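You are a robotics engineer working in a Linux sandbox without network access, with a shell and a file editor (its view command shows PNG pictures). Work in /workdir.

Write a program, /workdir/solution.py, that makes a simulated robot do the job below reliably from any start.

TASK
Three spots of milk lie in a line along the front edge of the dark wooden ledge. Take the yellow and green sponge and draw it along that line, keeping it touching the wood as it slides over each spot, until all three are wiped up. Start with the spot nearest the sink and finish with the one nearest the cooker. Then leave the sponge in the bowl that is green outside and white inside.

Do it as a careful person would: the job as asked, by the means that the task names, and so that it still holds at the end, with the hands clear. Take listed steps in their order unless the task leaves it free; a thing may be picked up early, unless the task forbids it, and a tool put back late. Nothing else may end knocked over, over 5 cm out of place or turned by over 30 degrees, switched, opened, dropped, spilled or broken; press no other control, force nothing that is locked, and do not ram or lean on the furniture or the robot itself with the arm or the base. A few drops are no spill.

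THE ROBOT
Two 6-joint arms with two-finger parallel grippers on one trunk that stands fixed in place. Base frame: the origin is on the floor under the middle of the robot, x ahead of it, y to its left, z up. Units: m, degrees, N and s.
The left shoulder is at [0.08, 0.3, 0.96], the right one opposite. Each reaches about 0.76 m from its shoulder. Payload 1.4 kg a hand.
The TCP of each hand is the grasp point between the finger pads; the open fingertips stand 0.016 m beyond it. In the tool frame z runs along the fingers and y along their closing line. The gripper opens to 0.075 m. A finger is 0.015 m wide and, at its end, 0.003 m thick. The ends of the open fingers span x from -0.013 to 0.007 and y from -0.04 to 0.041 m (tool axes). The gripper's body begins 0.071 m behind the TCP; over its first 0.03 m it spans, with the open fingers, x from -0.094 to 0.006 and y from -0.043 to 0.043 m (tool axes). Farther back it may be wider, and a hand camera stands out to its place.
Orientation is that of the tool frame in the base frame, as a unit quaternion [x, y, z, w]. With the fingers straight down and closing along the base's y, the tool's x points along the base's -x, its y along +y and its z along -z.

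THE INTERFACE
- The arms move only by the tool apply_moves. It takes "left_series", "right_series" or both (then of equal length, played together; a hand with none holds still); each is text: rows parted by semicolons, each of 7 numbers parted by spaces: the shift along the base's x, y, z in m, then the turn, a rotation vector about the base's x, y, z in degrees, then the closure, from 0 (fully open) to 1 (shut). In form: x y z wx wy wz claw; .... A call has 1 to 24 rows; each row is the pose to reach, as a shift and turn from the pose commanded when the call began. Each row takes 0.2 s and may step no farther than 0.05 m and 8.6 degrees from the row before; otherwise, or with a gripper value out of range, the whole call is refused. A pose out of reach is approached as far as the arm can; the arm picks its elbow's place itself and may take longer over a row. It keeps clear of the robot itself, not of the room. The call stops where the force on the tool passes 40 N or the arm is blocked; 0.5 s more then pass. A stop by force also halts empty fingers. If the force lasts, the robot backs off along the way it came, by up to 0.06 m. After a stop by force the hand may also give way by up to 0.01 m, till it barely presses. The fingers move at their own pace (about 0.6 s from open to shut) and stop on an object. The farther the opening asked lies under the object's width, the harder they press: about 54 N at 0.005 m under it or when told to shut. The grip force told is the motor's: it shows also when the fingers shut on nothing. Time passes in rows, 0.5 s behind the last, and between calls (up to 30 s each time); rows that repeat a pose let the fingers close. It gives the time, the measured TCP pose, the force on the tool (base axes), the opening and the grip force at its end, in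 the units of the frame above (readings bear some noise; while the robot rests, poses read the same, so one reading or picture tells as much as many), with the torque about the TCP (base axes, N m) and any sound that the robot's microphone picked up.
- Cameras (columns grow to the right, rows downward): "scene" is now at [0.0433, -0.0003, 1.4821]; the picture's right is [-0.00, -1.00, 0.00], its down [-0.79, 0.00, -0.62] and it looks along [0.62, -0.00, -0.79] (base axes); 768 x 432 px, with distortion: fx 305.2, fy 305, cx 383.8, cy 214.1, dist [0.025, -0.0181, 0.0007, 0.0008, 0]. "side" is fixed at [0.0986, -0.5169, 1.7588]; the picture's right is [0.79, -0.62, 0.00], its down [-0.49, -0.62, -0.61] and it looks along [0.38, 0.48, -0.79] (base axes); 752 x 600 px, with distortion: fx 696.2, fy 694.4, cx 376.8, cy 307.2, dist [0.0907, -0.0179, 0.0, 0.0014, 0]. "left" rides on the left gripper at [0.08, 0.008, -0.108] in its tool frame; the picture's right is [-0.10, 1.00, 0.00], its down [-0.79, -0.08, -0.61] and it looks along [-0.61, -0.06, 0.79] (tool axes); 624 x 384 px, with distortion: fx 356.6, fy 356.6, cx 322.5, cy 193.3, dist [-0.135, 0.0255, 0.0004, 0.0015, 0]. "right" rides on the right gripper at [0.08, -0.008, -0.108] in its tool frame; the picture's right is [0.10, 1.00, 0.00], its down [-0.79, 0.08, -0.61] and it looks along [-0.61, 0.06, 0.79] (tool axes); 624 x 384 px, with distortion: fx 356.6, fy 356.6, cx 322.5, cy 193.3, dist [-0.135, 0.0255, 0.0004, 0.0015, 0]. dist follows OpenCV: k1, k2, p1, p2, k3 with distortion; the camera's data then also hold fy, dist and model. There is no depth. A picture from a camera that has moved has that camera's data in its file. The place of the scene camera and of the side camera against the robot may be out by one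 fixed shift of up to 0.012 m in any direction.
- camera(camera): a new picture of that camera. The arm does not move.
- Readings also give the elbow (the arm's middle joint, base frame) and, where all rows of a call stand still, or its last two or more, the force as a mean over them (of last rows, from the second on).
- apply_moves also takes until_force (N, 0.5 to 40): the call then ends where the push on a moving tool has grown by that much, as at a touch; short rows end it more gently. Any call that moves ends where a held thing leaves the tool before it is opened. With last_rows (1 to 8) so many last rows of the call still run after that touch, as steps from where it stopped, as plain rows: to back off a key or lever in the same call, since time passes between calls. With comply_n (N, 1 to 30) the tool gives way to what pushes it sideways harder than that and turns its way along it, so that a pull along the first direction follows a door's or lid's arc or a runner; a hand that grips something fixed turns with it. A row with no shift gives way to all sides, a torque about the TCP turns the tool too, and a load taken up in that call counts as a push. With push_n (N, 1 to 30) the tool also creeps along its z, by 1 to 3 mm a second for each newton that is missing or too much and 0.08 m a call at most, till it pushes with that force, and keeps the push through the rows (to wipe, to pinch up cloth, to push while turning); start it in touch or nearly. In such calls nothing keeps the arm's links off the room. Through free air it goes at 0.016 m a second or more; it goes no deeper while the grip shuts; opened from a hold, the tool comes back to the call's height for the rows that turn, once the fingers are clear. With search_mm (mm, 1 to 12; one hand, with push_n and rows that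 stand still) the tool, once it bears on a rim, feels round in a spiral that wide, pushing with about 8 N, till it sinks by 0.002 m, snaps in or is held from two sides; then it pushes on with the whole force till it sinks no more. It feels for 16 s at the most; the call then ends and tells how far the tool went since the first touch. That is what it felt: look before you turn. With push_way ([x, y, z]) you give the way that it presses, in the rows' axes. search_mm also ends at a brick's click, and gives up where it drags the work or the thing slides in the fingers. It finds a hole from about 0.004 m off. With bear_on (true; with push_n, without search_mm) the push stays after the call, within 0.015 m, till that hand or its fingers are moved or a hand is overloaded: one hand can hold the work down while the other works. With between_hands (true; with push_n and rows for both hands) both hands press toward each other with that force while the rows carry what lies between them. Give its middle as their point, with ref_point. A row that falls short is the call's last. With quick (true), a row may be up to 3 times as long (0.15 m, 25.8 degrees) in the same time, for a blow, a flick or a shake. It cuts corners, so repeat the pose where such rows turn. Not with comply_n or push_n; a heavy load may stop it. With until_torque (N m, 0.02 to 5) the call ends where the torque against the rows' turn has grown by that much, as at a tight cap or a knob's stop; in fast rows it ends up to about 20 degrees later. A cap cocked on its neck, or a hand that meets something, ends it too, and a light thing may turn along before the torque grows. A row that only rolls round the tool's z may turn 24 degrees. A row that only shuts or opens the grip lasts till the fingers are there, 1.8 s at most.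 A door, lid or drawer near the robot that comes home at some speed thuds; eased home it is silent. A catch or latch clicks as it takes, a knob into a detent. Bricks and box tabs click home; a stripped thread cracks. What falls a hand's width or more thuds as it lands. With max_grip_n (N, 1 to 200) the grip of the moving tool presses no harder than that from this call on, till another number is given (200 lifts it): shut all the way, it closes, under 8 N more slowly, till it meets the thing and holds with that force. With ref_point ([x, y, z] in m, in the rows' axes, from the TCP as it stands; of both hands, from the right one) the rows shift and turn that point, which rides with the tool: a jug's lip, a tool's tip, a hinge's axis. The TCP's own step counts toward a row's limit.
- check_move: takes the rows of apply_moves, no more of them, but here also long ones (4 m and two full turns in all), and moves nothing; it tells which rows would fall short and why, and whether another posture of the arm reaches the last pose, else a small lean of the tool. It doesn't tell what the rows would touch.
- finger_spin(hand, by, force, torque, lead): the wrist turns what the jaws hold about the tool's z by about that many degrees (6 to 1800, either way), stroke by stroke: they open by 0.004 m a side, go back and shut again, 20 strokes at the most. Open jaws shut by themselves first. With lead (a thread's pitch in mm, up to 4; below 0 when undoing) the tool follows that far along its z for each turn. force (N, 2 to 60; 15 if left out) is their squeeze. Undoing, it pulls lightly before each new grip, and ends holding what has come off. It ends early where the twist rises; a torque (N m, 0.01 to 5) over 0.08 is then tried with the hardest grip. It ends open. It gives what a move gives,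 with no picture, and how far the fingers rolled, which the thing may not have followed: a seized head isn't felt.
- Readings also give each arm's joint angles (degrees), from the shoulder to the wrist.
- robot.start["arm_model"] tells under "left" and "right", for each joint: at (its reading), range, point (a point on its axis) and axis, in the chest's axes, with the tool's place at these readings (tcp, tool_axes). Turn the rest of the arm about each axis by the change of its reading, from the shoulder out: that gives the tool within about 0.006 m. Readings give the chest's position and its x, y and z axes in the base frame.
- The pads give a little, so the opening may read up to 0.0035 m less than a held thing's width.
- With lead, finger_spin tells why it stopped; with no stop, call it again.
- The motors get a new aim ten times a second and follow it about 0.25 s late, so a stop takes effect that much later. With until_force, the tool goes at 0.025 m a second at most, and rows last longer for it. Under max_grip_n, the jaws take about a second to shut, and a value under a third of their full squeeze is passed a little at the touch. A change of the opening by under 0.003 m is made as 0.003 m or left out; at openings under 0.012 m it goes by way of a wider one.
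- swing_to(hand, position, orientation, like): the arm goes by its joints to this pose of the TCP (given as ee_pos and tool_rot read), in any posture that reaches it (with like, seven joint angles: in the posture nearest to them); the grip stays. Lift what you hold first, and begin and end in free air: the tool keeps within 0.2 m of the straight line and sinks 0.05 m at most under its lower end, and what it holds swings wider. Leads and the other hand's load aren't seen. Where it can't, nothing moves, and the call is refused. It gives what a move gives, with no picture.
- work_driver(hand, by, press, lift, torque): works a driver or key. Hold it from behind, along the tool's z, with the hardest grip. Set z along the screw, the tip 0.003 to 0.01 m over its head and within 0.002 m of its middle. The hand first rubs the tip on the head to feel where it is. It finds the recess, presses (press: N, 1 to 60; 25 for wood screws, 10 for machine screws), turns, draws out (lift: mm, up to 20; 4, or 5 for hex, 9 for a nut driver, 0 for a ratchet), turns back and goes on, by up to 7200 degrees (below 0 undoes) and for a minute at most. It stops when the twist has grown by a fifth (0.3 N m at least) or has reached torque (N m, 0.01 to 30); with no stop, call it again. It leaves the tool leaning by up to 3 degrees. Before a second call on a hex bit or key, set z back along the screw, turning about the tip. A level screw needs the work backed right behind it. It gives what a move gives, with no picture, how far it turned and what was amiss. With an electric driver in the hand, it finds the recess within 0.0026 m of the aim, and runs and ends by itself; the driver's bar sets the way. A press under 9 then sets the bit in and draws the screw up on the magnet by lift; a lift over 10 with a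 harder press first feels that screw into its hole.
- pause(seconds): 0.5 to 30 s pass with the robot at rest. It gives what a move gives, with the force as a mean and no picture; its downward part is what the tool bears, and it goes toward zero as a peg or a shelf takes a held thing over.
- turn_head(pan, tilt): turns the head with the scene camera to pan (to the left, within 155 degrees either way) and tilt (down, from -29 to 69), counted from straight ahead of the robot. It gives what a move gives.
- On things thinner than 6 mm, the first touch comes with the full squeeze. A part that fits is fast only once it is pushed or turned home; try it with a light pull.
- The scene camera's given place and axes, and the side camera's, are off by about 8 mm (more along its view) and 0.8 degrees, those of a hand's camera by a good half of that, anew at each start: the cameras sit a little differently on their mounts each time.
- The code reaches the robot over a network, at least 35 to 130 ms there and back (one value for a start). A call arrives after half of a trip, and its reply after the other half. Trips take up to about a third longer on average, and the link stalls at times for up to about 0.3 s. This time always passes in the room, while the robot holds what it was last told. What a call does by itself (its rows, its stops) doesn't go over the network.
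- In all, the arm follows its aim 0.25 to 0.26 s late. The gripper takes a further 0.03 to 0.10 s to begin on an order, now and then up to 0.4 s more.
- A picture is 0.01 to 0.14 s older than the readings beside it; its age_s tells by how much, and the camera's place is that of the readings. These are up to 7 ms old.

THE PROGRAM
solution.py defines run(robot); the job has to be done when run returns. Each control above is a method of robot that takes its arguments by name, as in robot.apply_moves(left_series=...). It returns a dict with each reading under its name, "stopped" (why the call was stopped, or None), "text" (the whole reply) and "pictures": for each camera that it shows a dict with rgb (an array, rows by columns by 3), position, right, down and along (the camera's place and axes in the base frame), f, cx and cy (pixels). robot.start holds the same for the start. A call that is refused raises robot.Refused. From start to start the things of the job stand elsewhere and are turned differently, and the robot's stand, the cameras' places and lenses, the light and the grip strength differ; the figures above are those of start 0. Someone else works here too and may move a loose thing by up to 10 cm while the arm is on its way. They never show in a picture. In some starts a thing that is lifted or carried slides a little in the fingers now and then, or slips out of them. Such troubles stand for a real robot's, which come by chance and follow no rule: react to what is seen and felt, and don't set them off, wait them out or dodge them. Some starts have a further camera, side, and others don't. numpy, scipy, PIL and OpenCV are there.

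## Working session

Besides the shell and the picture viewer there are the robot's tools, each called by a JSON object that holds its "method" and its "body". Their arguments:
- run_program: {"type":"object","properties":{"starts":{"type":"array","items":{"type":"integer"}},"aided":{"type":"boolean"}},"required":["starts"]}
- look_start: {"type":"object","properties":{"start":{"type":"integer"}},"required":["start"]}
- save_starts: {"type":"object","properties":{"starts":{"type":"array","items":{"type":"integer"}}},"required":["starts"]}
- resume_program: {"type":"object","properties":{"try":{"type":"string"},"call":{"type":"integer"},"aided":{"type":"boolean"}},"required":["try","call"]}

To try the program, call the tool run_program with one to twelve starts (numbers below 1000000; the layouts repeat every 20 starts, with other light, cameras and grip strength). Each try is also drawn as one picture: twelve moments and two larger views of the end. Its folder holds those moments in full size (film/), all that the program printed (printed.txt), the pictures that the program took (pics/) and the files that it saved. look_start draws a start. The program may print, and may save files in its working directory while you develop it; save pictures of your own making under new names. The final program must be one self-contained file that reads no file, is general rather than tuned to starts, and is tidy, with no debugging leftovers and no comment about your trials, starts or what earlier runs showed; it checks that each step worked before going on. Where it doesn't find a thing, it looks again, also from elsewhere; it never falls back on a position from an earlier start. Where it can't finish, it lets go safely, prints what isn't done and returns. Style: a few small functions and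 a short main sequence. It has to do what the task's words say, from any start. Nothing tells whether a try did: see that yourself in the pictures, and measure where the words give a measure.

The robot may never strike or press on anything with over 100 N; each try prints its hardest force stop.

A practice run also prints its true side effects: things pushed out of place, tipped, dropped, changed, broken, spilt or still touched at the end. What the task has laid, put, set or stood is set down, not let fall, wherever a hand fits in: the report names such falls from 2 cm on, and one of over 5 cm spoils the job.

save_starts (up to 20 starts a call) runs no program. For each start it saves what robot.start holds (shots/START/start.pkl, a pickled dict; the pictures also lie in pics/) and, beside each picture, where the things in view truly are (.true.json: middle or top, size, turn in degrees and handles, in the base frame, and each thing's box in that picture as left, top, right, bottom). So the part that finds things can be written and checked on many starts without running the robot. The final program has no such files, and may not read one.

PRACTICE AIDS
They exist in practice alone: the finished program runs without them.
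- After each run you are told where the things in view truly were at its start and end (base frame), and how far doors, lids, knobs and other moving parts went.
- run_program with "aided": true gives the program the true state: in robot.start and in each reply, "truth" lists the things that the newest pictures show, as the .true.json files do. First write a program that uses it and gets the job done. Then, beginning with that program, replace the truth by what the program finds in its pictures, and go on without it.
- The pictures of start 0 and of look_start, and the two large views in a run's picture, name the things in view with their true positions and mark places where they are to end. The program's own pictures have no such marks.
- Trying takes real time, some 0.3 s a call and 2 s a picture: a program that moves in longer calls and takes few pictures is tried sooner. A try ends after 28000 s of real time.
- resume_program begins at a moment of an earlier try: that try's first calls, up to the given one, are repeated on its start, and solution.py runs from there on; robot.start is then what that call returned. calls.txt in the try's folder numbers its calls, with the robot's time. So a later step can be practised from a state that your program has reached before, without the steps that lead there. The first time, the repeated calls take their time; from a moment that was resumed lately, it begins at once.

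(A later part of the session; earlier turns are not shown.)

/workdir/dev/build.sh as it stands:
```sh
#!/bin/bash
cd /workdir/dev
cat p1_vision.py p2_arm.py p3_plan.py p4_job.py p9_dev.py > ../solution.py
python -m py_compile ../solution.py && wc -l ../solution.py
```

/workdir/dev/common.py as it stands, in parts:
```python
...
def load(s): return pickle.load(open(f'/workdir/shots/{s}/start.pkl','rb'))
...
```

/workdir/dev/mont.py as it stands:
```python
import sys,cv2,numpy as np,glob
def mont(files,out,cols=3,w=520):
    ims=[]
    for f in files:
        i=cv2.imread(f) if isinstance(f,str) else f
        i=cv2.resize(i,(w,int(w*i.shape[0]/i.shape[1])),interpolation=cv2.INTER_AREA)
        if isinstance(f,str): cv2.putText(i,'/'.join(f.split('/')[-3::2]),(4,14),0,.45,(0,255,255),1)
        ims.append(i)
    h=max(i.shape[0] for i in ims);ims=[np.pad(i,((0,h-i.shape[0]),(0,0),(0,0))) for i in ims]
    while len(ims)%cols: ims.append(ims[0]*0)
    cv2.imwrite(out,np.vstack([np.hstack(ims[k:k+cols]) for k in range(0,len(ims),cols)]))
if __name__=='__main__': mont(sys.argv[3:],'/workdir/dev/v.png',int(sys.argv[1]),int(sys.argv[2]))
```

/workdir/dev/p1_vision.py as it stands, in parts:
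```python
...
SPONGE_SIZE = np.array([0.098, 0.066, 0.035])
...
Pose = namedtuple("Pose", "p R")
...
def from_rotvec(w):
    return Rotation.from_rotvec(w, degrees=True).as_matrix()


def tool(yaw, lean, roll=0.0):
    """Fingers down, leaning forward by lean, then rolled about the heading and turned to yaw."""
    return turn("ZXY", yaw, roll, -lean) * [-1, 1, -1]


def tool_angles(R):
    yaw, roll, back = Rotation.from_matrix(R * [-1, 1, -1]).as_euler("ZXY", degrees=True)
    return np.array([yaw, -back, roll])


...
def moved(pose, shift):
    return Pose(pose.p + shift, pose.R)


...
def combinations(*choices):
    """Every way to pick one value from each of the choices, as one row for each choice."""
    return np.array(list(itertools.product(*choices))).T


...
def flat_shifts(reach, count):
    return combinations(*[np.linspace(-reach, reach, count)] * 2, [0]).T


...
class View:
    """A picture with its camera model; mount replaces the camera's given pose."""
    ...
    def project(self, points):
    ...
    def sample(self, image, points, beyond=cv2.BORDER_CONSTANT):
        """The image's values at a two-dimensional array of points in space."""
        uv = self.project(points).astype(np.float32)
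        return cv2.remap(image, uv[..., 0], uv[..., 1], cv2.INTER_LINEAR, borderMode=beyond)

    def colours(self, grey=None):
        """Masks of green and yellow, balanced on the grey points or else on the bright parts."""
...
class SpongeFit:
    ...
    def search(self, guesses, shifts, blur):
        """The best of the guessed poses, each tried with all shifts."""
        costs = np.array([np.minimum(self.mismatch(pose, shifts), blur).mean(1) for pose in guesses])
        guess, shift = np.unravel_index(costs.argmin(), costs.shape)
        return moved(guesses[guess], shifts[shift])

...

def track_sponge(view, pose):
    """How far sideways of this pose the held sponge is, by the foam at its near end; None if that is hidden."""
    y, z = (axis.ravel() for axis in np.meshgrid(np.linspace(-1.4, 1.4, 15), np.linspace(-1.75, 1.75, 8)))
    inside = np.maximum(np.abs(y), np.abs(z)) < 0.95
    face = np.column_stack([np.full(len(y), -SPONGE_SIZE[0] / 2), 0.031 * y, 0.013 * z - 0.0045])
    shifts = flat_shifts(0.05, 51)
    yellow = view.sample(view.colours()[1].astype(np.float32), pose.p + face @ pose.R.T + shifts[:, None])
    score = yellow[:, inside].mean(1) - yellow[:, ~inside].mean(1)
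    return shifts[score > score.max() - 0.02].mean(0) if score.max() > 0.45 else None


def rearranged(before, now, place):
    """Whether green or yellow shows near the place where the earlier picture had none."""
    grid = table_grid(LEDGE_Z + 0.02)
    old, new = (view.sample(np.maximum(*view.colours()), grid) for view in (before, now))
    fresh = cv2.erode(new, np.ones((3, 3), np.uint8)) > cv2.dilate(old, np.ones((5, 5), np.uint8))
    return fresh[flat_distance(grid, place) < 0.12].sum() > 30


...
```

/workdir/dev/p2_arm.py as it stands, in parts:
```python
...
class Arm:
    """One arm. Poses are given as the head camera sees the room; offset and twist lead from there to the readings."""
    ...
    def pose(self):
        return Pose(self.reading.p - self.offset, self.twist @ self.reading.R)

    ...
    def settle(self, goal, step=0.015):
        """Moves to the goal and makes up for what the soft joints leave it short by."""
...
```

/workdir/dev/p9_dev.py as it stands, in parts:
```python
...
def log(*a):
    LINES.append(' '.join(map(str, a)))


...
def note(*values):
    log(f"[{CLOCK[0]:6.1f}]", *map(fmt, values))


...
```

```bash
cd /workdir/dev; cat >> p9_dev.py <<'EOF'


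SABOTAGE = ""
_approach, _lane, _count = approach, lane, [0]


def approach(arm, held, scene):
    grasp = _approach(arm, held, scene)
    _count[0] += 1
    if SABOTAGE == f"roll{_count[0]}":
        note("SABOTAGE roll")
        side = grasp.R[:, 1] * 0.0075
        arm.settle(moved(arm.pose, side))
        return moved(grasp, side)
    return grasp
EOF
cat > summ.py <<'EOF'
# summ.py RUNDIR...: one line per try from the dev log
import sys,re,numpy as np
for d in sys.argv[1:]:
    L=open(d+'/log.txt').read().split('\n')
    pics=[l for l in L if ' pic ' in l]
    bowls=[np.array(eval(m.group(1))) for l in pics if (m:=re.search(r'bowl (\[.*?\])',l))]
    mv=max((np.linalg.norm(b-bowls[0]) for b in bowls),default=0)
    scenes=[l for l in L if '] scene ' in l]
    acts=''
    for l in L:
        if '] scene ' in l: acts+=' |'+('S' if 'rest=90' in l else 'U' if 'rest=180' in l else '')+l.split('milk=')[1]
        elif '] pressed' in l: acts+='D'
        elif '] depth' in l: acts+='W'
        elif '] down' in l: acts+='B'
        elif 'Setback:' in l: acts+='!'
        elif 'left the tool' in l and 'rows=1 ' not in l: acts+='~'
    sh=[float(m.group(1)) for l in L if (m:=re.search(r'share ([\d.]+)',l))]
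    print(d.split('/')[-1],f'bowl moved {mv:.3f} minshare {min(sh,default=0):.2f}',acts)
EOF
./build.sh; python summ.py ../runs/007*
```

```text
1014 ../solution.py
007_start11 bowl moved 0.000 minshare 0.88  |3D |3W |0B |0
007_start12 bowl moved 0.000 minshare 0.94  |3 |3W |0B |0
007_start13 bowl moved 0.000 minshare 0.79  |3D |3W~ |0B |0
007_start14 bowl moved 0.000 minshare 0.96  |3W |0B |0
007_start15 bowl moved 0.000 minshare 0.97  |3! |3 |3W |0B |0
007_start16 bowl moved 0.002 minshare 0.56  |3 |3! |3! |3! |3! |3! |3W |0B |0
007_start17 bowl moved 0.000 minshare 0.80  |3W |0B |0
007_start18 bowl moved 0.002 minshare 0.81  |3D |3W |0B |0
007_start19 bowl moved 0.000 minshare 0.82  |3D |3W~ |0B |0
007_start2 bowl moved 0.000 minshare 0.92  |3W |0B |0
007_start4 bowl moved 0.078 minshare 0.25  |3D |3W |0! |S0! |S0! |S0! |S0! |S0! |S0! |S0! |S0! |S0! |S0! |S0! |S0! |S0
```

{"method": "run_program", "body": {"starts": [24,21,23,27,28,30,36,38,20,32,35,44], "aided": true}}

```text
start 24: the program ran to its end; ended at 139 s after 101 calls; force stops 0; side effects: none; picture: runs/008_start24/film.png
truly, at the start (base frame, m): sponge middle [0.631, -0.108, 0.926]; cereal bowl middle [0.619, -0.294, 0.944], turned 89.0 degrees
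truly, at the end (base frame, m): sponge middle [0.62, -0.295, 0.95]; cereal bowl middle [0.619, -0.294, 0.944], turned 89.0 degrees
truly, parts that move: salt canister spout turns from 0 (shut) to 60 (open) degrees: -0 at the start, -0 to -0 on the way, -0 at the end; seasoning jar flip lid turns from 0 (shut) to 150 (open) degrees: -0 at the start, -0 to -0 on the way, -0 at the end

start 21: the program ran to its end; ended at 133 s after 95 calls; force stops 0; side effects: none; picture: runs/008_start21/film.png
truly, at the start (base frame, m): sponge middle [0.559, -0.03, 0.926]; cereal bowl middle [0.51, -0.236, 0.944], turned -1.0 degrees; seasoning jar middle [0.693, 0.188, 0.973], turned -20.0 degrees; seasoning jar flip lid middle [0.693, 0.188, 1.04], turned to -0.0 degrees (shut 0.0, open 150.0); spinach leaf middle [0.746, 0.372, 0.918], turned -69.0 degrees
truly, at the end (base frame, m): sponge middle [0.508, -0.24, 0.951]; cereal bowl middle [0.51, -0.236, 0.944], turned -1.0 degrees
truly, parts that move: seasoning jar flip lid turns from 0 (shut) to 150 (open) degrees: -0 at the start, -0 to -0 on the way, -0 at the end; salt canister spout turns from 0 (shut) to 60 (open) degrees: -0 at the start, -0 to -0 on the way, -0 at the end

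start 23: the program ran to its end; ended at 133 s after 94 calls; force stops 0; side effects: none; picture: runs/008_start23/film.png
truly, at the start (base frame, m): sponge middle [0.533, 0.037, 0.926]; cereal bowl middle [0.456, -0.15, 0.944], turned 68.0 degrees; spinach leaf middle [0.672, -0.467, 0.979], turned 10.0 degrees; spinach leaf middle [0.679, -0.48, 0.98], turned -169.0 degrees; spinach leaf middle [0.689, -0.44, 0.971], turned -47.0 degrees; spinach leaf middle [0.693, -0.429, 0.977], turned -42.0 degrees; spinach leaf middle [0.68, -0.512, 0.974], turned -140.0 degrees; spinach leaf middle [0.692, -0.524, 0.967], turned -154.0 degrees; spinach leaf middle [0.717, -0.408, 0.973], turned 107.0 degrees; spinach leaf middle [0.718, -0.415, 0.975], turned 104.0 degrees; spinach leaf middle [0.704, -0.54, 0.972], turned -126.0 degrees; frying pan middle [0.674, -0.497, 0.979], turned -78.0 degrees; spinach leaf middle [0.729, -0.464, 0.971], turned -22.0 degrees; spinach leaf middle [0.712, -0.536, 0.973], turned -133.0 degrees; spinach leaf middle [0.736, -0.497, 0.982], turned 121.0 degrees; spinach leaf middle [0.736, -0.482, 0.98], turned -57.0 degrees
truly, at the end (base frame, m): sponge middle [0.455, -0.15, 0.95]; cereal bowl middle [0.456, -0.15, 0.944], turned 68.0 degrees; spinach leaf middle [0.672, -0.467, 0.979], turned 10.0 degrees; spinach leaf middle [0.679, -0.48, 0.98], turned -169.0 degrees; spinach leaf middle [0.689, -0.44, 0.971], turned -47.0 degrees; spinach leaf middle [0.68, -0.512, 0.974], turned -140.0 degrees; spinach leaf middle [0.693, -0.429, 0.977], turned -42.0 degrees; spinach leaf middle [0.692, -0.524, 0.967], turned -154.0 degrees; spinach leaf middle [0.717, -0.408, 0.973], turned 107.0 degrees; spinach leaf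 middle [0.718, -0.415, 0.975], turned 104.0 degrees
truly, parts that move: salt canister spout turns from 0 (shut) to 60 (open) degrees: -0 at the start, -0 to -0 on the way, -0 at the end; seasoning jar flip lid turns from 0 (shut) to 150 (open) degrees: -0 at the start, -0 to -0 on the way, -0 at the end

start 27: the program ran to its end; ended at 126 s after 94 calls; force stops 0; side effects: none; picture: runs/008_start27/film.png
truly, at the start (base frame, m): sponge middle [0.579, 0.012, 0.926]; cereal bowl middle [0.572, -0.18, 0.944], turned -32.0 degrees; seasoning jar middle [0.693, 0.188, 0.973], turned -20.0 degrees; seasoning jar flip lid middle [0.693, 0.188, 1.04], turned to -0.0 degrees (shut 0.0, open 150.0); spinach leaf middle [0.746, 0.372, 0.918], turned -69.0 degrees
truly, at the end (base frame, m): sponge middle [0.569, -0.183, 0.951]; cereal bowl middle [0.572, -0.18, 0.944], turned -32.0 degrees
truly, parts that move: seasoning jar flip lid turns from 0 (shut) to 150 (open) degrees: -0 at the start, -0 to -0 on the way, -0 at the end; salt canister spout turns from 0 (shut) to 60 (open) degrees: -0 at the start, -0 to -0 on the way, -0 at the end; egg carton lid turns from 0 (shut) to 165 (open) degrees: 6.9 at the start, 6.9 to 6.9 on the way, 6.9 at the end

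start 28: the program ran to its end; ended at 134 s after 99 calls; force stops 0; side effects: none; picture: runs/008_start28/film.png
truly, at the start (base frame, m): sponge middle [0.517, -0.097, 0.926]; cereal bowl middle [0.65, -0.242, 0.944], turned 71.0 degrees
truly, at the end (base frame, m): sponge middle [0.655, -0.246, 0.951]; cereal bowl middle [0.65, -0.242, 0.944], turned 71.0 degrees
truly, parts that move: salt canister spout turns from 0 (shut) to 60 (open) degrees: -0 at the start, -0 to -0 on the way, -0 at the end; seasoning jar flip lid turns from 0 (shut) to 150 (open) degrees: -0 at the start, -0 to -0 on the way, -0 at the end; egg carton lid turns from 0 (shut) to 165 (open) degrees: 6.9 at the start, 6.9 to 6.9 on the way, 6.9 at the end

start 30: the program ran to its end; ended at 106 s after 81 calls; force stops 0; side effects: none; picture: runs/008_start30/film.png
truly, at the start (base frame, m): sponge middle [0.495, -0.034, 0.926]; cereal bowl middle [0.668, -0.113, 0.944], turned -10.0 degrees
truly, at the end (base frame, m): sponge middle [0.679, -0.127, 0.953]; cereal bowl middle [0.668, -0.124, 0.944], turned -18.0 degrees
truly, parts that move: salt canister spout turns from 0 (shut) to 60 (open) degrees: -0 at the start, -0 to -0 on the way, -0 at the end; seasoning jar flip lid turns from 0 (shut) to 150 (open) degrees: -0 at the start, -0 to -0 on the way, -0 at the end

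start 36: the program ran to its end; ended at 140 s after 100 calls; force stops 0; side effects: none; picture: runs/008_start36/film.png
truly, at the start (base frame, m): sponge middle [0.486, -0.133, 0.926]; cereal bowl middle [0.665, -0.276, 0.944], turned -81.0 degrees
truly, at the end (base frame, m): sponge middle [0.662, -0.285, 0.951]; cereal bowl middle [0.662, -0.282, 0.944], turned -80.0 degrees
truly, parts that move: salt canister spout turns from 0 (shut) to 60 (open) degrees: -0 at the start, -0 to -0 on the way, -0 at the end; seasoning jar flip lid turns from 0 (shut) to 150 (open) degrees: -0 at the start, -0 to -0 on the way, -0 at the end

start 38: the program ran to its end; ended at 130 s after 99 calls; force stops 0; side effects: none; picture: runs/008_start38/film.png
truly, at the start (base frame, m): sponge middle [0.51, -0.151, 0.926]; cereal bowl middle [0.678, -0.261, 0.944], turned 82.0 degrees
truly, at the end (base frame, m): sponge middle [0.684, -0.266, 0.951]; cereal bowl middle [0.679, -0.264, 0.944], turned 77.0 degrees
truly, parts that move: salt canister spout turns from 0 (shut) to 60 (open) degrees: -0 at the start, -0 to -0 on the way, -0 at the end; seasoning jar flip lid turns from 0 (shut) to 150 (open) degrees: -0 at the start, -0 to -0 on the way, -0 at the end

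start 20: the program ran to its end; ended at 135 s after 101 calls; force stops 0; side effects: none; picture: runs/008_start20/film.png
truly, at the start (base frame, m): sponge middle [0.447, -0.117, 0.926]; cereal bowl middle [0.54, -0.319, 0.944], turned 118.0 degrees; spinach leaf middle [0.746, 0.272, 0.918], turned -69.0 degrees; seasoning jar middle [0.693, 0.088, 0.973], turned -20.0 degrees
truly, at the end (base frame, m): sponge middle [0.538, -0.317, 0.951]; cereal bowl middle [0.54, -0.319, 0.944], turned 118.0 degrees
truly, parts that move: salt canister spout turns from 0 (shut) to 60 (open) degrees: -0 at the start, -0 to -0 on the way, -0 at the end; seasoning jar flip lid turns from 0 (shut) to 150 (open) degrees: -0 at the start, -0 to -0 on the way, -0 at the end

start 32: the program ran to its end; ended at 138 s after 105 calls; force stops 0; side effects: none; picture: runs/008_start32/film.png
truly, at the start (base frame, m): sponge middle [0.576, -0.088, 0.926]; cereal bowl middle [0.582, -0.279, 0.944], turned -4.0 degrees; seasoning jar middle [0.693, 0.138, 0.973], turned -20.0 degrees; spinach leaf middle [0.746, 0.322, 0.918], turned -69.0 degrees; seasoning jar flip lid middle [0.693, 0.138, 1.04], turned to -0.0 degrees (shut 0.0, open 150.0)
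truly, at the end (base frame, m): sponge middle [0.581, -0.278, 0.95]; cereal bowl middle [0.582, -0.279, 0.944], turned -4.0 degrees
truly, parts that move: seasoning jar flip lid turns from 0 (shut) to 150 (open) degrees: -0 at the start, -0 to -0 on the way, -0 at the end; salt canister spout turns from 0 (shut) to 60 (open) degrees: -0 at the start, -0 to -0 on the way, -0 at the end; egg carton lid turns from 0 (shut) to 165 (open) degrees: 6.9 at the start, 6.9 to 6.9 on the way, 6.9 at the end

start 35: the program ran to its end; ended at 139 s after 106 calls; force stops 0; side effects: none; picture: runs/008_start35/film.png
truly, at the start (base frame, m): sponge middle [0.517, 0.015, 0.926]; cereal bowl middle [0.59, -0.181, 0.944], turned 86.0 degrees; seasoning jar middle [0.693, 0.238, 0.973], turned -20.0 degrees; seasoning jar flip lid middle [0.693, 0.238, 1.04], turned to -0.0 degrees (shut 0.0, open 150.0); spinach leaf middle [0.722, -0.417, 0.979], turned 10.0 degrees
truly, at the end (base frame, m): sponge middle [0.589, -0.184, 0.951]; cereal bowl middle [0.59, -0.181, 0.944], turned 86.0 degrees
truly, parts that move: seasoning jar flip lid turns from 0 (shut) to 150 (open) degrees: -0 at the start, -0 to -0 on the way, -0 at the end; salt canister spout turns from 0 (shut) to 60 (open) degrees: -0 at the start, -0 to -0 on the way, -0 at the end

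start 44: the program ran to its end; ended at 128 s after 95 calls; force stops 0; side effects: none; picture: runs/008_start44/film.png
truly, at the start (base frame, m): sponge middle [0.631, -0.108, 0.926]; cereal bowl middle [0.619, -0.294, 0.944], turned 89.0 degrees
truly, at the end (base frame, m): sponge middle [0.621, -0.296, 0.951]; cereal bowl middle [0.619, -0.294, 0.944], turned 89.0 degrees
truly, parts that move: salt canister spout turns from 0 (shut) to 60 (open) degrees: -0 at the start, -0 to -0 on the way, -0 at the end; seasoning jar flip lid turns from 0 (shut) to 150 (open) degrees: -0 at the start, -0 to -0 on the way, -0 at the end; egg carton lid turns from 0 (shut) to 165 (open) degrees: 6.9 at the start, 6.9 to 6.9 on the way, 6.9 at the end
```

```bash
cd /workdir/dev; python summ.py ../runs/008*; for s in 30 36; do grep -A22 'bowl over' ../runs/008_start$s/log.txt | cut -c1-200 | head -16; echo; done
```

```text
008_start20 bowl moved 0.000 minshare 0.96  |3 |3W |0B |0
008_start21 bowl moved 0.000 minshare 0.54  |3D |3W |0B |0
008_start23 bowl moved 0.000 minshare 0.76  |3D |3W~ |0B |0
008_start24 bowl moved 0.000 minshare 0.78  |3D |3W~ |0B |0
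008_start27 bowl moved 0.000 minshare 0.77  |3D |3W |0B |0
008_start28 bowl moved 0.000 minshare 0.96  |3 |3W |0B |0
008_start30 bowl moved 0.011 minshare 0.92  |3W |0B |0
008_start32 bowl moved 0.000 minshare 0.94  |3 |3W |0B |0
008_start35 bowl moved 0.000 minshare 0.84  |3 |3W |0B |0
008_start36 bowl moved 0.007 minshare 0.94  |3 |3W |0B |0
008_start38 bowl moved 0.003 minshare 0.88  |3D |3W |0B |0
008_start44 bowl moved 0.000 minshare 0.84  |3D |3W |0B |0
[  91.4] bowl over [ 0.703 -0.116  0.978] [ 0.706 -0.116  0.978] [15.895 15.   ] 2.699
[  91.4] align [-0.007  0.014  0.   ] believed [ 0.705  -0.1158  1.0245]
         #72 r rows=1 t=92.8 p=[0.6624, -0.1231, 1.0321] ang=[14.6 54.4  2.6] F=[2.2, 1.0, -0.1] w=0.041 gf=7.3  
         #73 r rows=2 t=93.7 p=[0.664, -0.1238, 1.0337] ang=[14.6 54.7  2.5] F=[-7.3, -2.3, -2.2] w=0.041 gf=6.9  
         #74 r rows=2 t=94.7 p=[0.6648, -0.1255, 1.0336] ang=[14.6 54.7  2.5] F=[1.2, 2.0, 0.6] w=0.041 gf=6.9  
         #75 r rows=2 t=95.6 p=[0.6641, -0.1255, 1.023] ang=[14.6 53.5  2.6] F=[2.0, 1.4, 1.6] w=0.041 gf=7.4  
         #76 r rows=9 t=98.0 p=[0.6674, -0.1224, 0.9693] ang=[15.  55.4  2.5] F=[4.7, 1.5, 5.8] w=0.041 gf=7.6  
[  98.0] down right pose=[ 0.6822 -0.1206  0.9622] ang=[16.1 54.2  0. ] lag=[3.1 2.2 8.7] F=[4.7, 1.5, 5.8] w=0.041 gf=7.6
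         #77 r rows=1 t=99.1 p=[0.6676, -0.1212, 0.9685] ang=[15.4 55.8  2.8] F=[-2.4, 0.3, 0.3] w=0.0749 gf=0.1  
         #78 r rows=8 t=101.3 p=[0.5954, -0.1409, 1.0299] ang=[15.7 55.8  2.9] F=[5.4, 1.8, 1.8] w=0.075 gf=0.0  
         #79 r rows=15 t=104.9 p=[0.2567, -0.4029, 1.0273] ang=[-11.2  20.    2.7] F=[2.9, -0.7, 1.6] w=0.075 gf=0.1  
         #81 pic 14 scene sponge [0.679, -0.127, 0.953] yaw -2 top 0.988 bowl [0.668, -0.124, 0.944]
[ 105.9] scene sponge=None bowl=[ 0.7   -0.126  0.978] spots=[[0.554, 0.357], [0.557, 0.231], [0.557, 0.105]] milk=0

[ 128.2] bowl over [ 0.673 -0.274  0.978] [ 0.675 -0.272  0.978] [ 2.6068 15.    ] 1.780
[ 128.2] align [-0.002  0.007  0.   ] believed [ 0.6743 -0.2721  1.026 ]
         #94 r rows=1 t=129.6 p=[0.669, -0.2822, 1.0323] ang=[ 0.8 52.6  1.9] F=[-5.7, 2.3, -2.7] w=0.0423 gf=7.2  
         #95 r rows=9 t=132.1 p=[0.6743, -0.2826, 0.9588] ang=[ 1.1 52.7  1.7] F=[4.6, 1.1, 1.6] w=0.0426 gf=8.1  
[ 132.1] down right pose=[ 0.6717 -0.2734  0.9573] ang=[ 2.6 53.4  0. ] lag=[ 4.2  0.9 -1.3] F=[4.6, 1.1, 1.6] w=0.0426 gf=8.1
         #96 r rows=1 t=133.6 p=[0.6747, -0.2811, 0.9592] ang=[ 1.2 52.9  1.7] F=[0.2, -0.8, 0.0] w=0.075 gf=0.1  
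         #97 r rows=7 t=135.7 p=[0.6005, -0.2832, 1.021] ang=[ 1.5 52.7  1.7] F=[7.4, 0.3, 1.4] w=0.075 gf=0.0  
         #98 r rows=12 t=138.7 p=[0.2752, -0.4103, 1.0221] ang=[-11.5  19.1   1.4] F=[3.1, -2.1, 2.5] w=0.075 gf=0.1  
         #100 pic 19 scene sponge [0.662, -0.285, 0.951] yaw -10 top 0.97 bowl [0.662, -0.282, 0.944]
[ 139.9] scene sponge=None bowl=[ 0.668 -0.278  0.978] spots=[[0.534, 0.25], [0.538, 0.128], [0.536, 0.005]] milk=0
```

View /workdir/runs/008_start30/film.png

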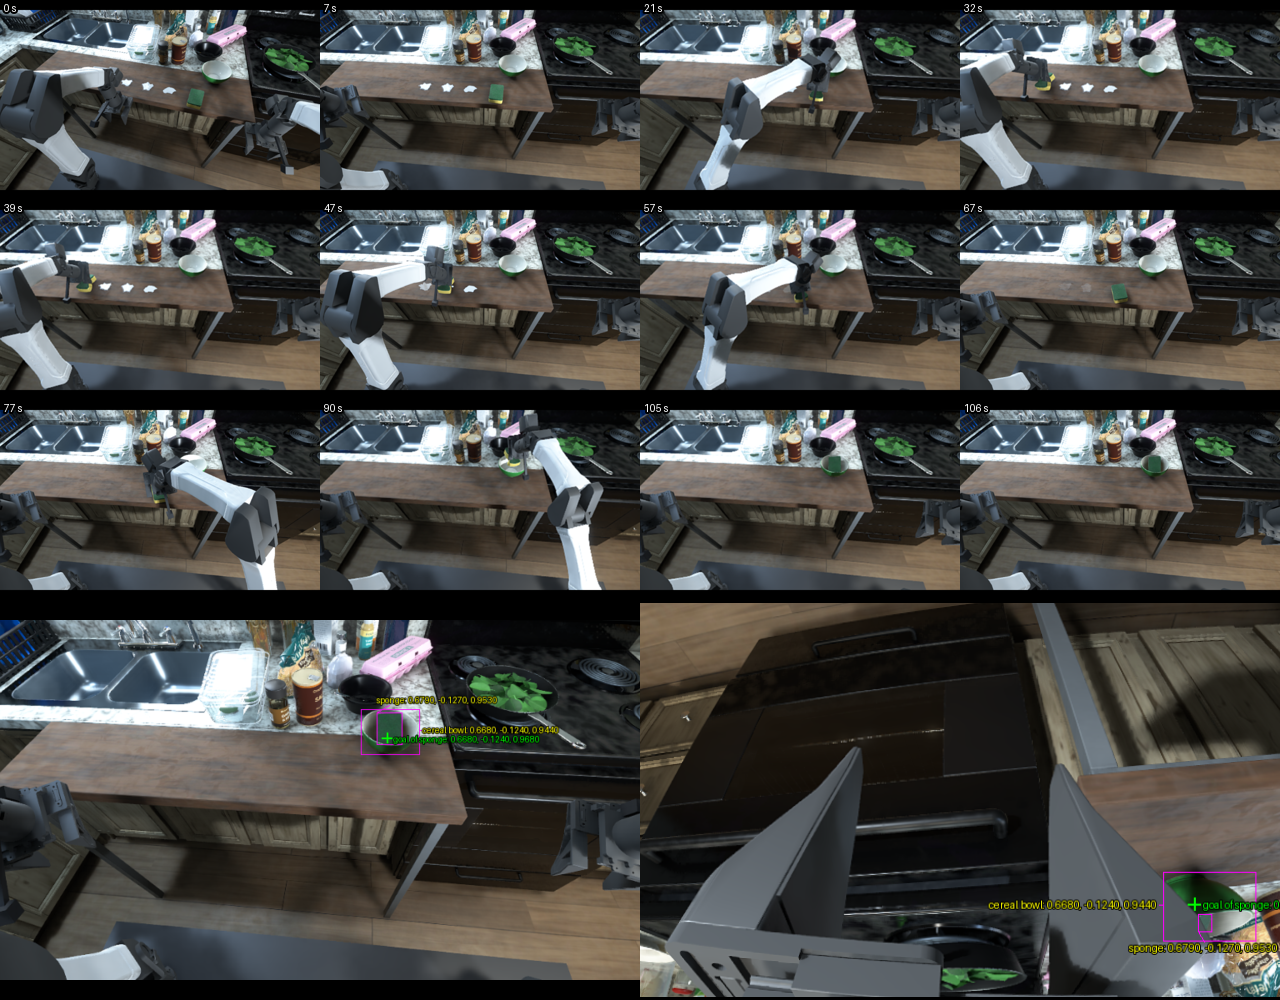

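```bash
cd /workdir/dev; cat > t15.py <<'EOF'
import sys,re,numpy as np,pickle,cv2
from mont import mont
exec(open('p1_vision.py').read())
np.set_printoptions(suppress=True)
num=lambda s:np.array([float(x) for x in re.findall(r'-?\d+\.?\d*(?:e-?\d+)?',s)])
ims=[];E=[]
for d in sys.argv[1:]:
    import os
    f=d+'/log.txt' if os.path.exists(d+'/log.txt') else d+'/printed.txt'
    L=open(f).read().split('\n')
    for i,l in enumerate(L):
        if 'bowl over' in l and 'align' in L[i+1] and 'None' not in L[i+1]:
            m=re.search(r'pic (\d+) scene sponge (\[.*?\]).*bowl (\[.*?\])',L[i-1])
            if not m: continue
            ts,tb=num(m.group(2)),num(m.group(3))
            bowl=num(l.split('over')[1])[:3];v=num(L[i+1].split('align')[1]);sh,bel=v[:3],v[3:6]
            e0=(bel-bowl)-(ts-tb);e1=e0+sh;E.append(np.r_[e0[:2],e1[:2],bel[2]-ts[2]])
            print(d[-11:],'no align',(e0[:2]*1e3).round(),'align',(e1[:2]*1e3).round(),'dz',round((bel[2]-ts[2])*1e3),'bowl',tb[:2])
            P=pickle.load(open(d+'/log.pkl','rb'))[1+int(m.group(1))][2]['pictures']['scene'];u=View(P).project(bowl+[0,0,.02]).astype(int)
            ims.append((np.linalg.norm(e1[:2]),cv2.resize(P['rgb'][max(u[1]-45,0):u[1]+45,u[0]-55:u[0]+55,::-1],None,fx=3,fy=3,interpolation=cv2.INTER_CUBIC)))
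E=np.array(E)*1e3;print('mean',E.mean(0).round(1),'sd',E.std(0).round(1))
ims.sort(key=lambda x:-x[0]);mont([i for _,i in ims[:8]],'v.png',4,330)
EOF
python t15.py ../runs/00[678]*
```

```text
/006_start0 no align [0. 1.] align [2. 1.] dz 0 bowl [ 0.54  -0.319]
/006_start1 no align [-8. 11.] align [-2.  7.] dz 5 bowl [ 0.51  -0.236]
/006_start3 no align [-5.  6.] align [-5. 16.] dz 1 bowl [ 0.456 -0.15 ]
/006_start5 no align [-3. 12.] align [ 1. -3.] dz 1 bowl [ 0.52  -0.212]
/006_start6 no align [1. 4.] align [1. 1.] dz 2 bowl [ 0.462 -0.235]
/006_start7 no align [4. 2.] align [-4. 13.] dz 6 bowl [ 0.572 -0.18 ]
/006_start8 no align [5. 5.] align [-0.  4.] dz 2 bowl [ 0.65  -0.242]
/006_start9 no align [-1. -2.] align [-1.  7.] dz 3 bowl [ 0.516 -0.178]
007_start11 no align [-8.  3.] align [2. 1.] dz 0 bowl [ 0.548 -0.305]
007_start12 no align [-0.  8.] align [-0.  6.] dz 4 bowl [ 0.582 -0.279]
007_start13 no align [ 6. -3.] align [-1.  3.] dz 5 bowl [ 0.592 -0.261]
007_start14 no align [1. 6.] align [ 3. -4.] dz 2 bowl [ 0.52 -0.22]
007_start15 no align [-5.  8.] align [2. 3.] dz 0 bowl [ 0.59  -0.181]
007_start16 no align [-1.  1.] align [-9.  7.] dz 9 bowl [ 0.665 -0.276]
007_start17 no align [4. 5.] align [ 6. -5.] dz -1 bowl [ 0.456 -0.24 ]
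007_start18 no align [1. 2.] align [-1.  7.] dz 3 bowl [ 0.678 -0.261]
007_start19 no align [ 4. -7.] align [-0.  2.] dz 5 bowl [ 0.543 -0.27 ]
/007_start2 no align [-4. -1.] align [1. 3.] dz -1 bowl [ 0.497 -0.203]
008_start20 no align [-3.  8.] align [ 3. -2.] dz 0 bowl [ 0.54  -0.319]
008_start21 no align [-3. 15.] align [3. 4.] dz 2 bowl [ 0.51  -0.236]
008_start23 no align [-2.  6.] align [1. 0.] dz 1 bowl [ 0.456 -0.15 ]
008_start24 no align [-5.  3.] align [-1.  1.] dz 3 bowl [ 0.619 -0.294]
008_start28 no align [0. 6.] align [-4.  7.] dz 2 bowl [ 0.65  -0.242]
008_start30 no align [-6. -7.] align [-13.   7.] dz 14 bowl [ 0.668 -0.113]
008_start32 no align [ 5. 12.] align [ 1. -1.] dz 2 bowl [ 0.582 -0.279]
008_start35 no align [-1.  8.] align [5. 6.] dz 0 bowl [ 0.59  -0.181]
008_start36 no align [-2.  2.] align [-4.  9.] dz 7 bowl [ 0.665 -0.276]
008_start38 no align [-5.  9.] align [1. 2.] dz 3 bowl [ 0.678 -0.261]
008_start44 no align [1. 4.] align [-1.  4.] dz 4 bowl [ 0.619 -0.294]
mean [-0.9  4.3 -0.4  3.6  2.8] sd [3.8 5.2 3.9 4.7 3.1]
```

View /workdir/dev/v.png

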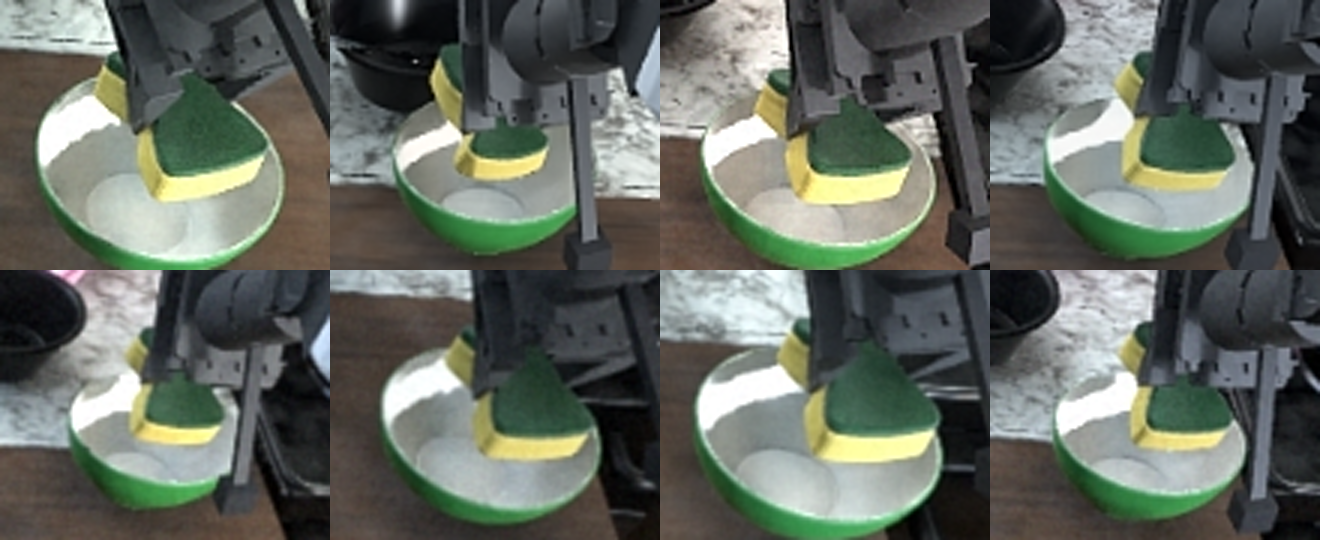

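```bash
cd /workdir/dev; cat > t11.py <<'EOF'
# check track_sponge against truth at every align: t11.py RUNDIR...
import sys,re,numpy as np,pickle,cv2,os
exec(open('p1_vision.py').read()+open('p2_arm.py').read())
np.set_printoptions(suppress=True)
num=lambda s:np.array([float(x) for x in re.findall(r'-?\d+\.?\d*(?:e-?\d+)?',s)])
old=track_sponge
def new(view, pose):
    across, along = combinations(np.linspace(-1.4, 1.4, 15), np.linspace(-1.75, 1.75, 8))
    inside = np.maximum(np.abs(across), np.abs(along)) < 0.95
    end = np.column_stack([0 * along - SPONGE_SIZE[0] / 2, 0.031 * across, 0.013 * along - 0.0045])
    top = np.column_stack([0.007 * along - 0.04, 0.031 * across, 0 * along + 0.014])
    shifts = flat_shifts(0.05, 51)
    green, yellow = (view.sample(mask.astype(np.float32), pose.p + face @ pose.R.T + shifts[:, None])
                     for mask, face in zip(view.colours(), (top, end)))
    sides = np.abs(across) > 1.1
    score = yellow[:, inside].mean(1) - yellow[:, ~inside].mean(1)
    both = score + W*(green[:, inside].mean(1) - green[:, sides].mean(1))
    best = both > both.max() - 0.02
    return shifts[best].mean(0) if score[best].max() > 0.4 else None
data=[]
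for d in sys.argv[1:]:
    f=d+'/log.txt' if os.path.exists(d+'/log.txt') else d+'/printed.txt'
    L=open(f).read().split('\n');log=pickle.load(open(d+'/log.pkl','rb'))[1:]
    ref=None
    for i,l in enumerate(L):
        if '] scene ' in l and 'None' not in l:
            m=re.search(r'sponge (\[.*?\])',L[i-1])
            if m: ref=num(l.split('array(')[1])[:2]-num(m.group(1))[:2]
        if '] fetch' in l: lean=num(l.split('ang=')[1])[:3]
        if '] align' in l:
            serve='bowl over' in L[i-1]
            m=re.search(r'pic (\d+) scene sponge (\[.*?\]).*bowl (\[.*?\])',L[i-1-serve])
            if not m: continue
            r=log[int(m.group(1))][2];side='right' if serve else 'left'
            R=Rotation.from_quat(r[side+'_tool_rot']).as_matrix()@tool(*lean).T
            bel=num(l.split('believed')[1])[:3]
            rf=num(L[i-1].split('over')[1])[:2]-num(m.group(3))[:2] if serve else ref
            data.append((d[-11:],serve,View(r['pictures']['scene']),Pose(bel,R),num(m.group(2))[:2]+rf))
for name,fn,W in (('old',old,0),('new',new,.5),('new',new,1)):
    for serve in (True,False):
        E=[];miss=0
        for d,s,v,p,t in data:
            if s!=serve: continue
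            sh=fn(v,p)
            if sh is None: miss+=1;continue
            E.append((p.p+sh)[:2]-t)
        E=np.array(E)*1e3;print(name,W,'serve' if serve else 'wipe',len(E),'miss',miss,'mean',E.mean(0).round(1),'sd',E.std(0).round(1),'max',np.abs(E).max(0).round())
EOF
python t11.py ../runs/00[678]*
```

```text
Traceback (most recent call last):
  File "/workdir/dev/t11.py", line 35, in <module>
    R=Rotation.from_quat(r[side+'_tool_rot']).as_matrix()@tool(*lean).T
                         ~^^^^^^^^^^^^^^^^^^
KeyError: 'left_tool_rot'
```

```bash
cd /workdir/dev; python - <<'EOF'
s=open('t11.py').read()
s=s.replace("        if '] fetch' in l:","        if ' rows=' in l: ang=num(l.split('ang=')[1])[:3]\n        if '] fetch' in l:")
s=s.replace("R=Rotation.from_quat(r[side+'_tool_rot']).as_matrix()@tool(*lean).T","R=tw@tool(*ang)@tool(*lean).T")
s=s.replace("        if '] fetch' in l:","        if '] sight' in l: tw=from_rotvec(num(l.split('twist')[1])[:3])\n        if '] fetch' in l:")
open('t11.py','w').write(s)
EOF
python t11.py ../runs/00[678]*
```

```text
old 0 serve 29 miss 2 mean [-0.4  3.6] sd [3.9 4.6] max [13. 16.]
old 0 wipe 162 miss 0 mean [ 3.3 -0.1] sd [4.2 6.2] max [13. 17.]
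new 0.5 serve 29 miss 2 mean [0.  1.4] sd [3.7 3.5] max [12.  9.]
new 0.5 wipe 162 miss 0 mean [3.7 2.2] sd [4.1 5.7] max [13. 18.]
new 1 serve 29 miss 2 mean [0.1 1.4] sd [3.7 3.5] max [11.  9.]
new 1 wipe 162 miss 0 mean [3.8 2.6] sd [4.1 5.5] max [13. 18.]
```

```bash
cd /workdir/dev; python - <<'EOF'
s = open("p1_vision.py").read()
a, b = s.index("def track_sponge("), s.index("def rearranged(")
s = s[:a] + '''def track_sponge(view, pose):
    """How far sideways of this pose the held sponge is, by the foam and pad at its near end; None if hidden."""
    across, up = combinations(np.linspace(-1.4, 1.4, 15), np.linspace(-1.75, 1.75, 8))
    inside, beside = np.maximum(np.abs(across), np.abs(up)) < 0.95, np.abs(across) > 1.1
    top = np.column_stack([0.007 * up - 0.04, 0.031 * across, np.full(len(up), 0.014)])
    end = np.column_stack([np.full(len(up), -SPONGE_SIZE[0] / 2), 0.031 * across, 0.013 * up - 0.0045])
    shifts = flat_shifts(0.05, 51)
    green, yellow = (view.sample(mask.astype(np.float32), pose.p + face @ pose.R.T + shifts[:, None])
                     for mask, face in zip(view.colours(), (top, end)))
    foam = yellow[:, inside].mean(1) - yellow[:, ~inside].mean(1)
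    score = foam + green[:, inside].mean(1) - green[:, beside].mean(1)
    best = score > score.max() - 0.02
    return shifts[best].mean(0) if foam[best].max() > 0.4 else None


''' + s[b:]
open("p1_vision.py", "w").write(s)

s = open("p9_dev.py").read()
a = s.index('SABOTAGE = ""')
s = s[:a] + '''SABOTAGE = True
_approach, _play, _count, _trouble = approach, Arm.play, [0, 0], [None]
_run2 = run


def run(robot):
    if SABOTAGE:
        rng = np.random.default_rng(int(robot.start["pictures"]["scene"]["rgb"].sum()))
        _trouble[0] = ("roll", rng.integers(1, 3)) if rng.random() < 0.4 else ("slip", rng.integers(2, 42))
        note("SABOTAGE plan", _trouble[0])
    _run2(robot)


def approach(arm, held, scene):
    grasp = _approach(arm, held, scene)
    _count[0] += abs(tool_angles(held.grip.R)[0]) < 5
    if _trouble[0] == ("roll", _count[0]):
        _trouble[0] = None
        note("SABOTAGE roll")
        side = grasp.R[:, 1] * 0.0065
        arm.settle(moved(arm.pose, side))
        return moved(grasp, side)
    return grasp


def spy_play(self, poses, *a):
    if self.held:
        _count[1] += 1
        if _trouble[0] == ("slip", _count[1]):
            note("SABOTAGE slip", self)
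            held, claw, self.held, self.claw = self.held, self.claw, None, 0.0
            _play(self, poses[:max(1, len(poses) // 2)])
            self.held, self.claw, poses = held, claw, poses[len(poses) // 2:]
    return _play(self, poses, *a)


Arm.play = spy_play
'''
open("p9_dev.py", "w").write(s)
s=open('summ.py').read()
s=s.replace("        elif 'Setback:' in l","        elif 'SABOTAGE' in l: acts+='('+l.split('SABOTAGE ')[1][:4]+')'\n        elif 'Setback:' in l")
open('summ.py','w').write(s)
EOF
./build.sh
```

```text
1042 ../solution.py
```

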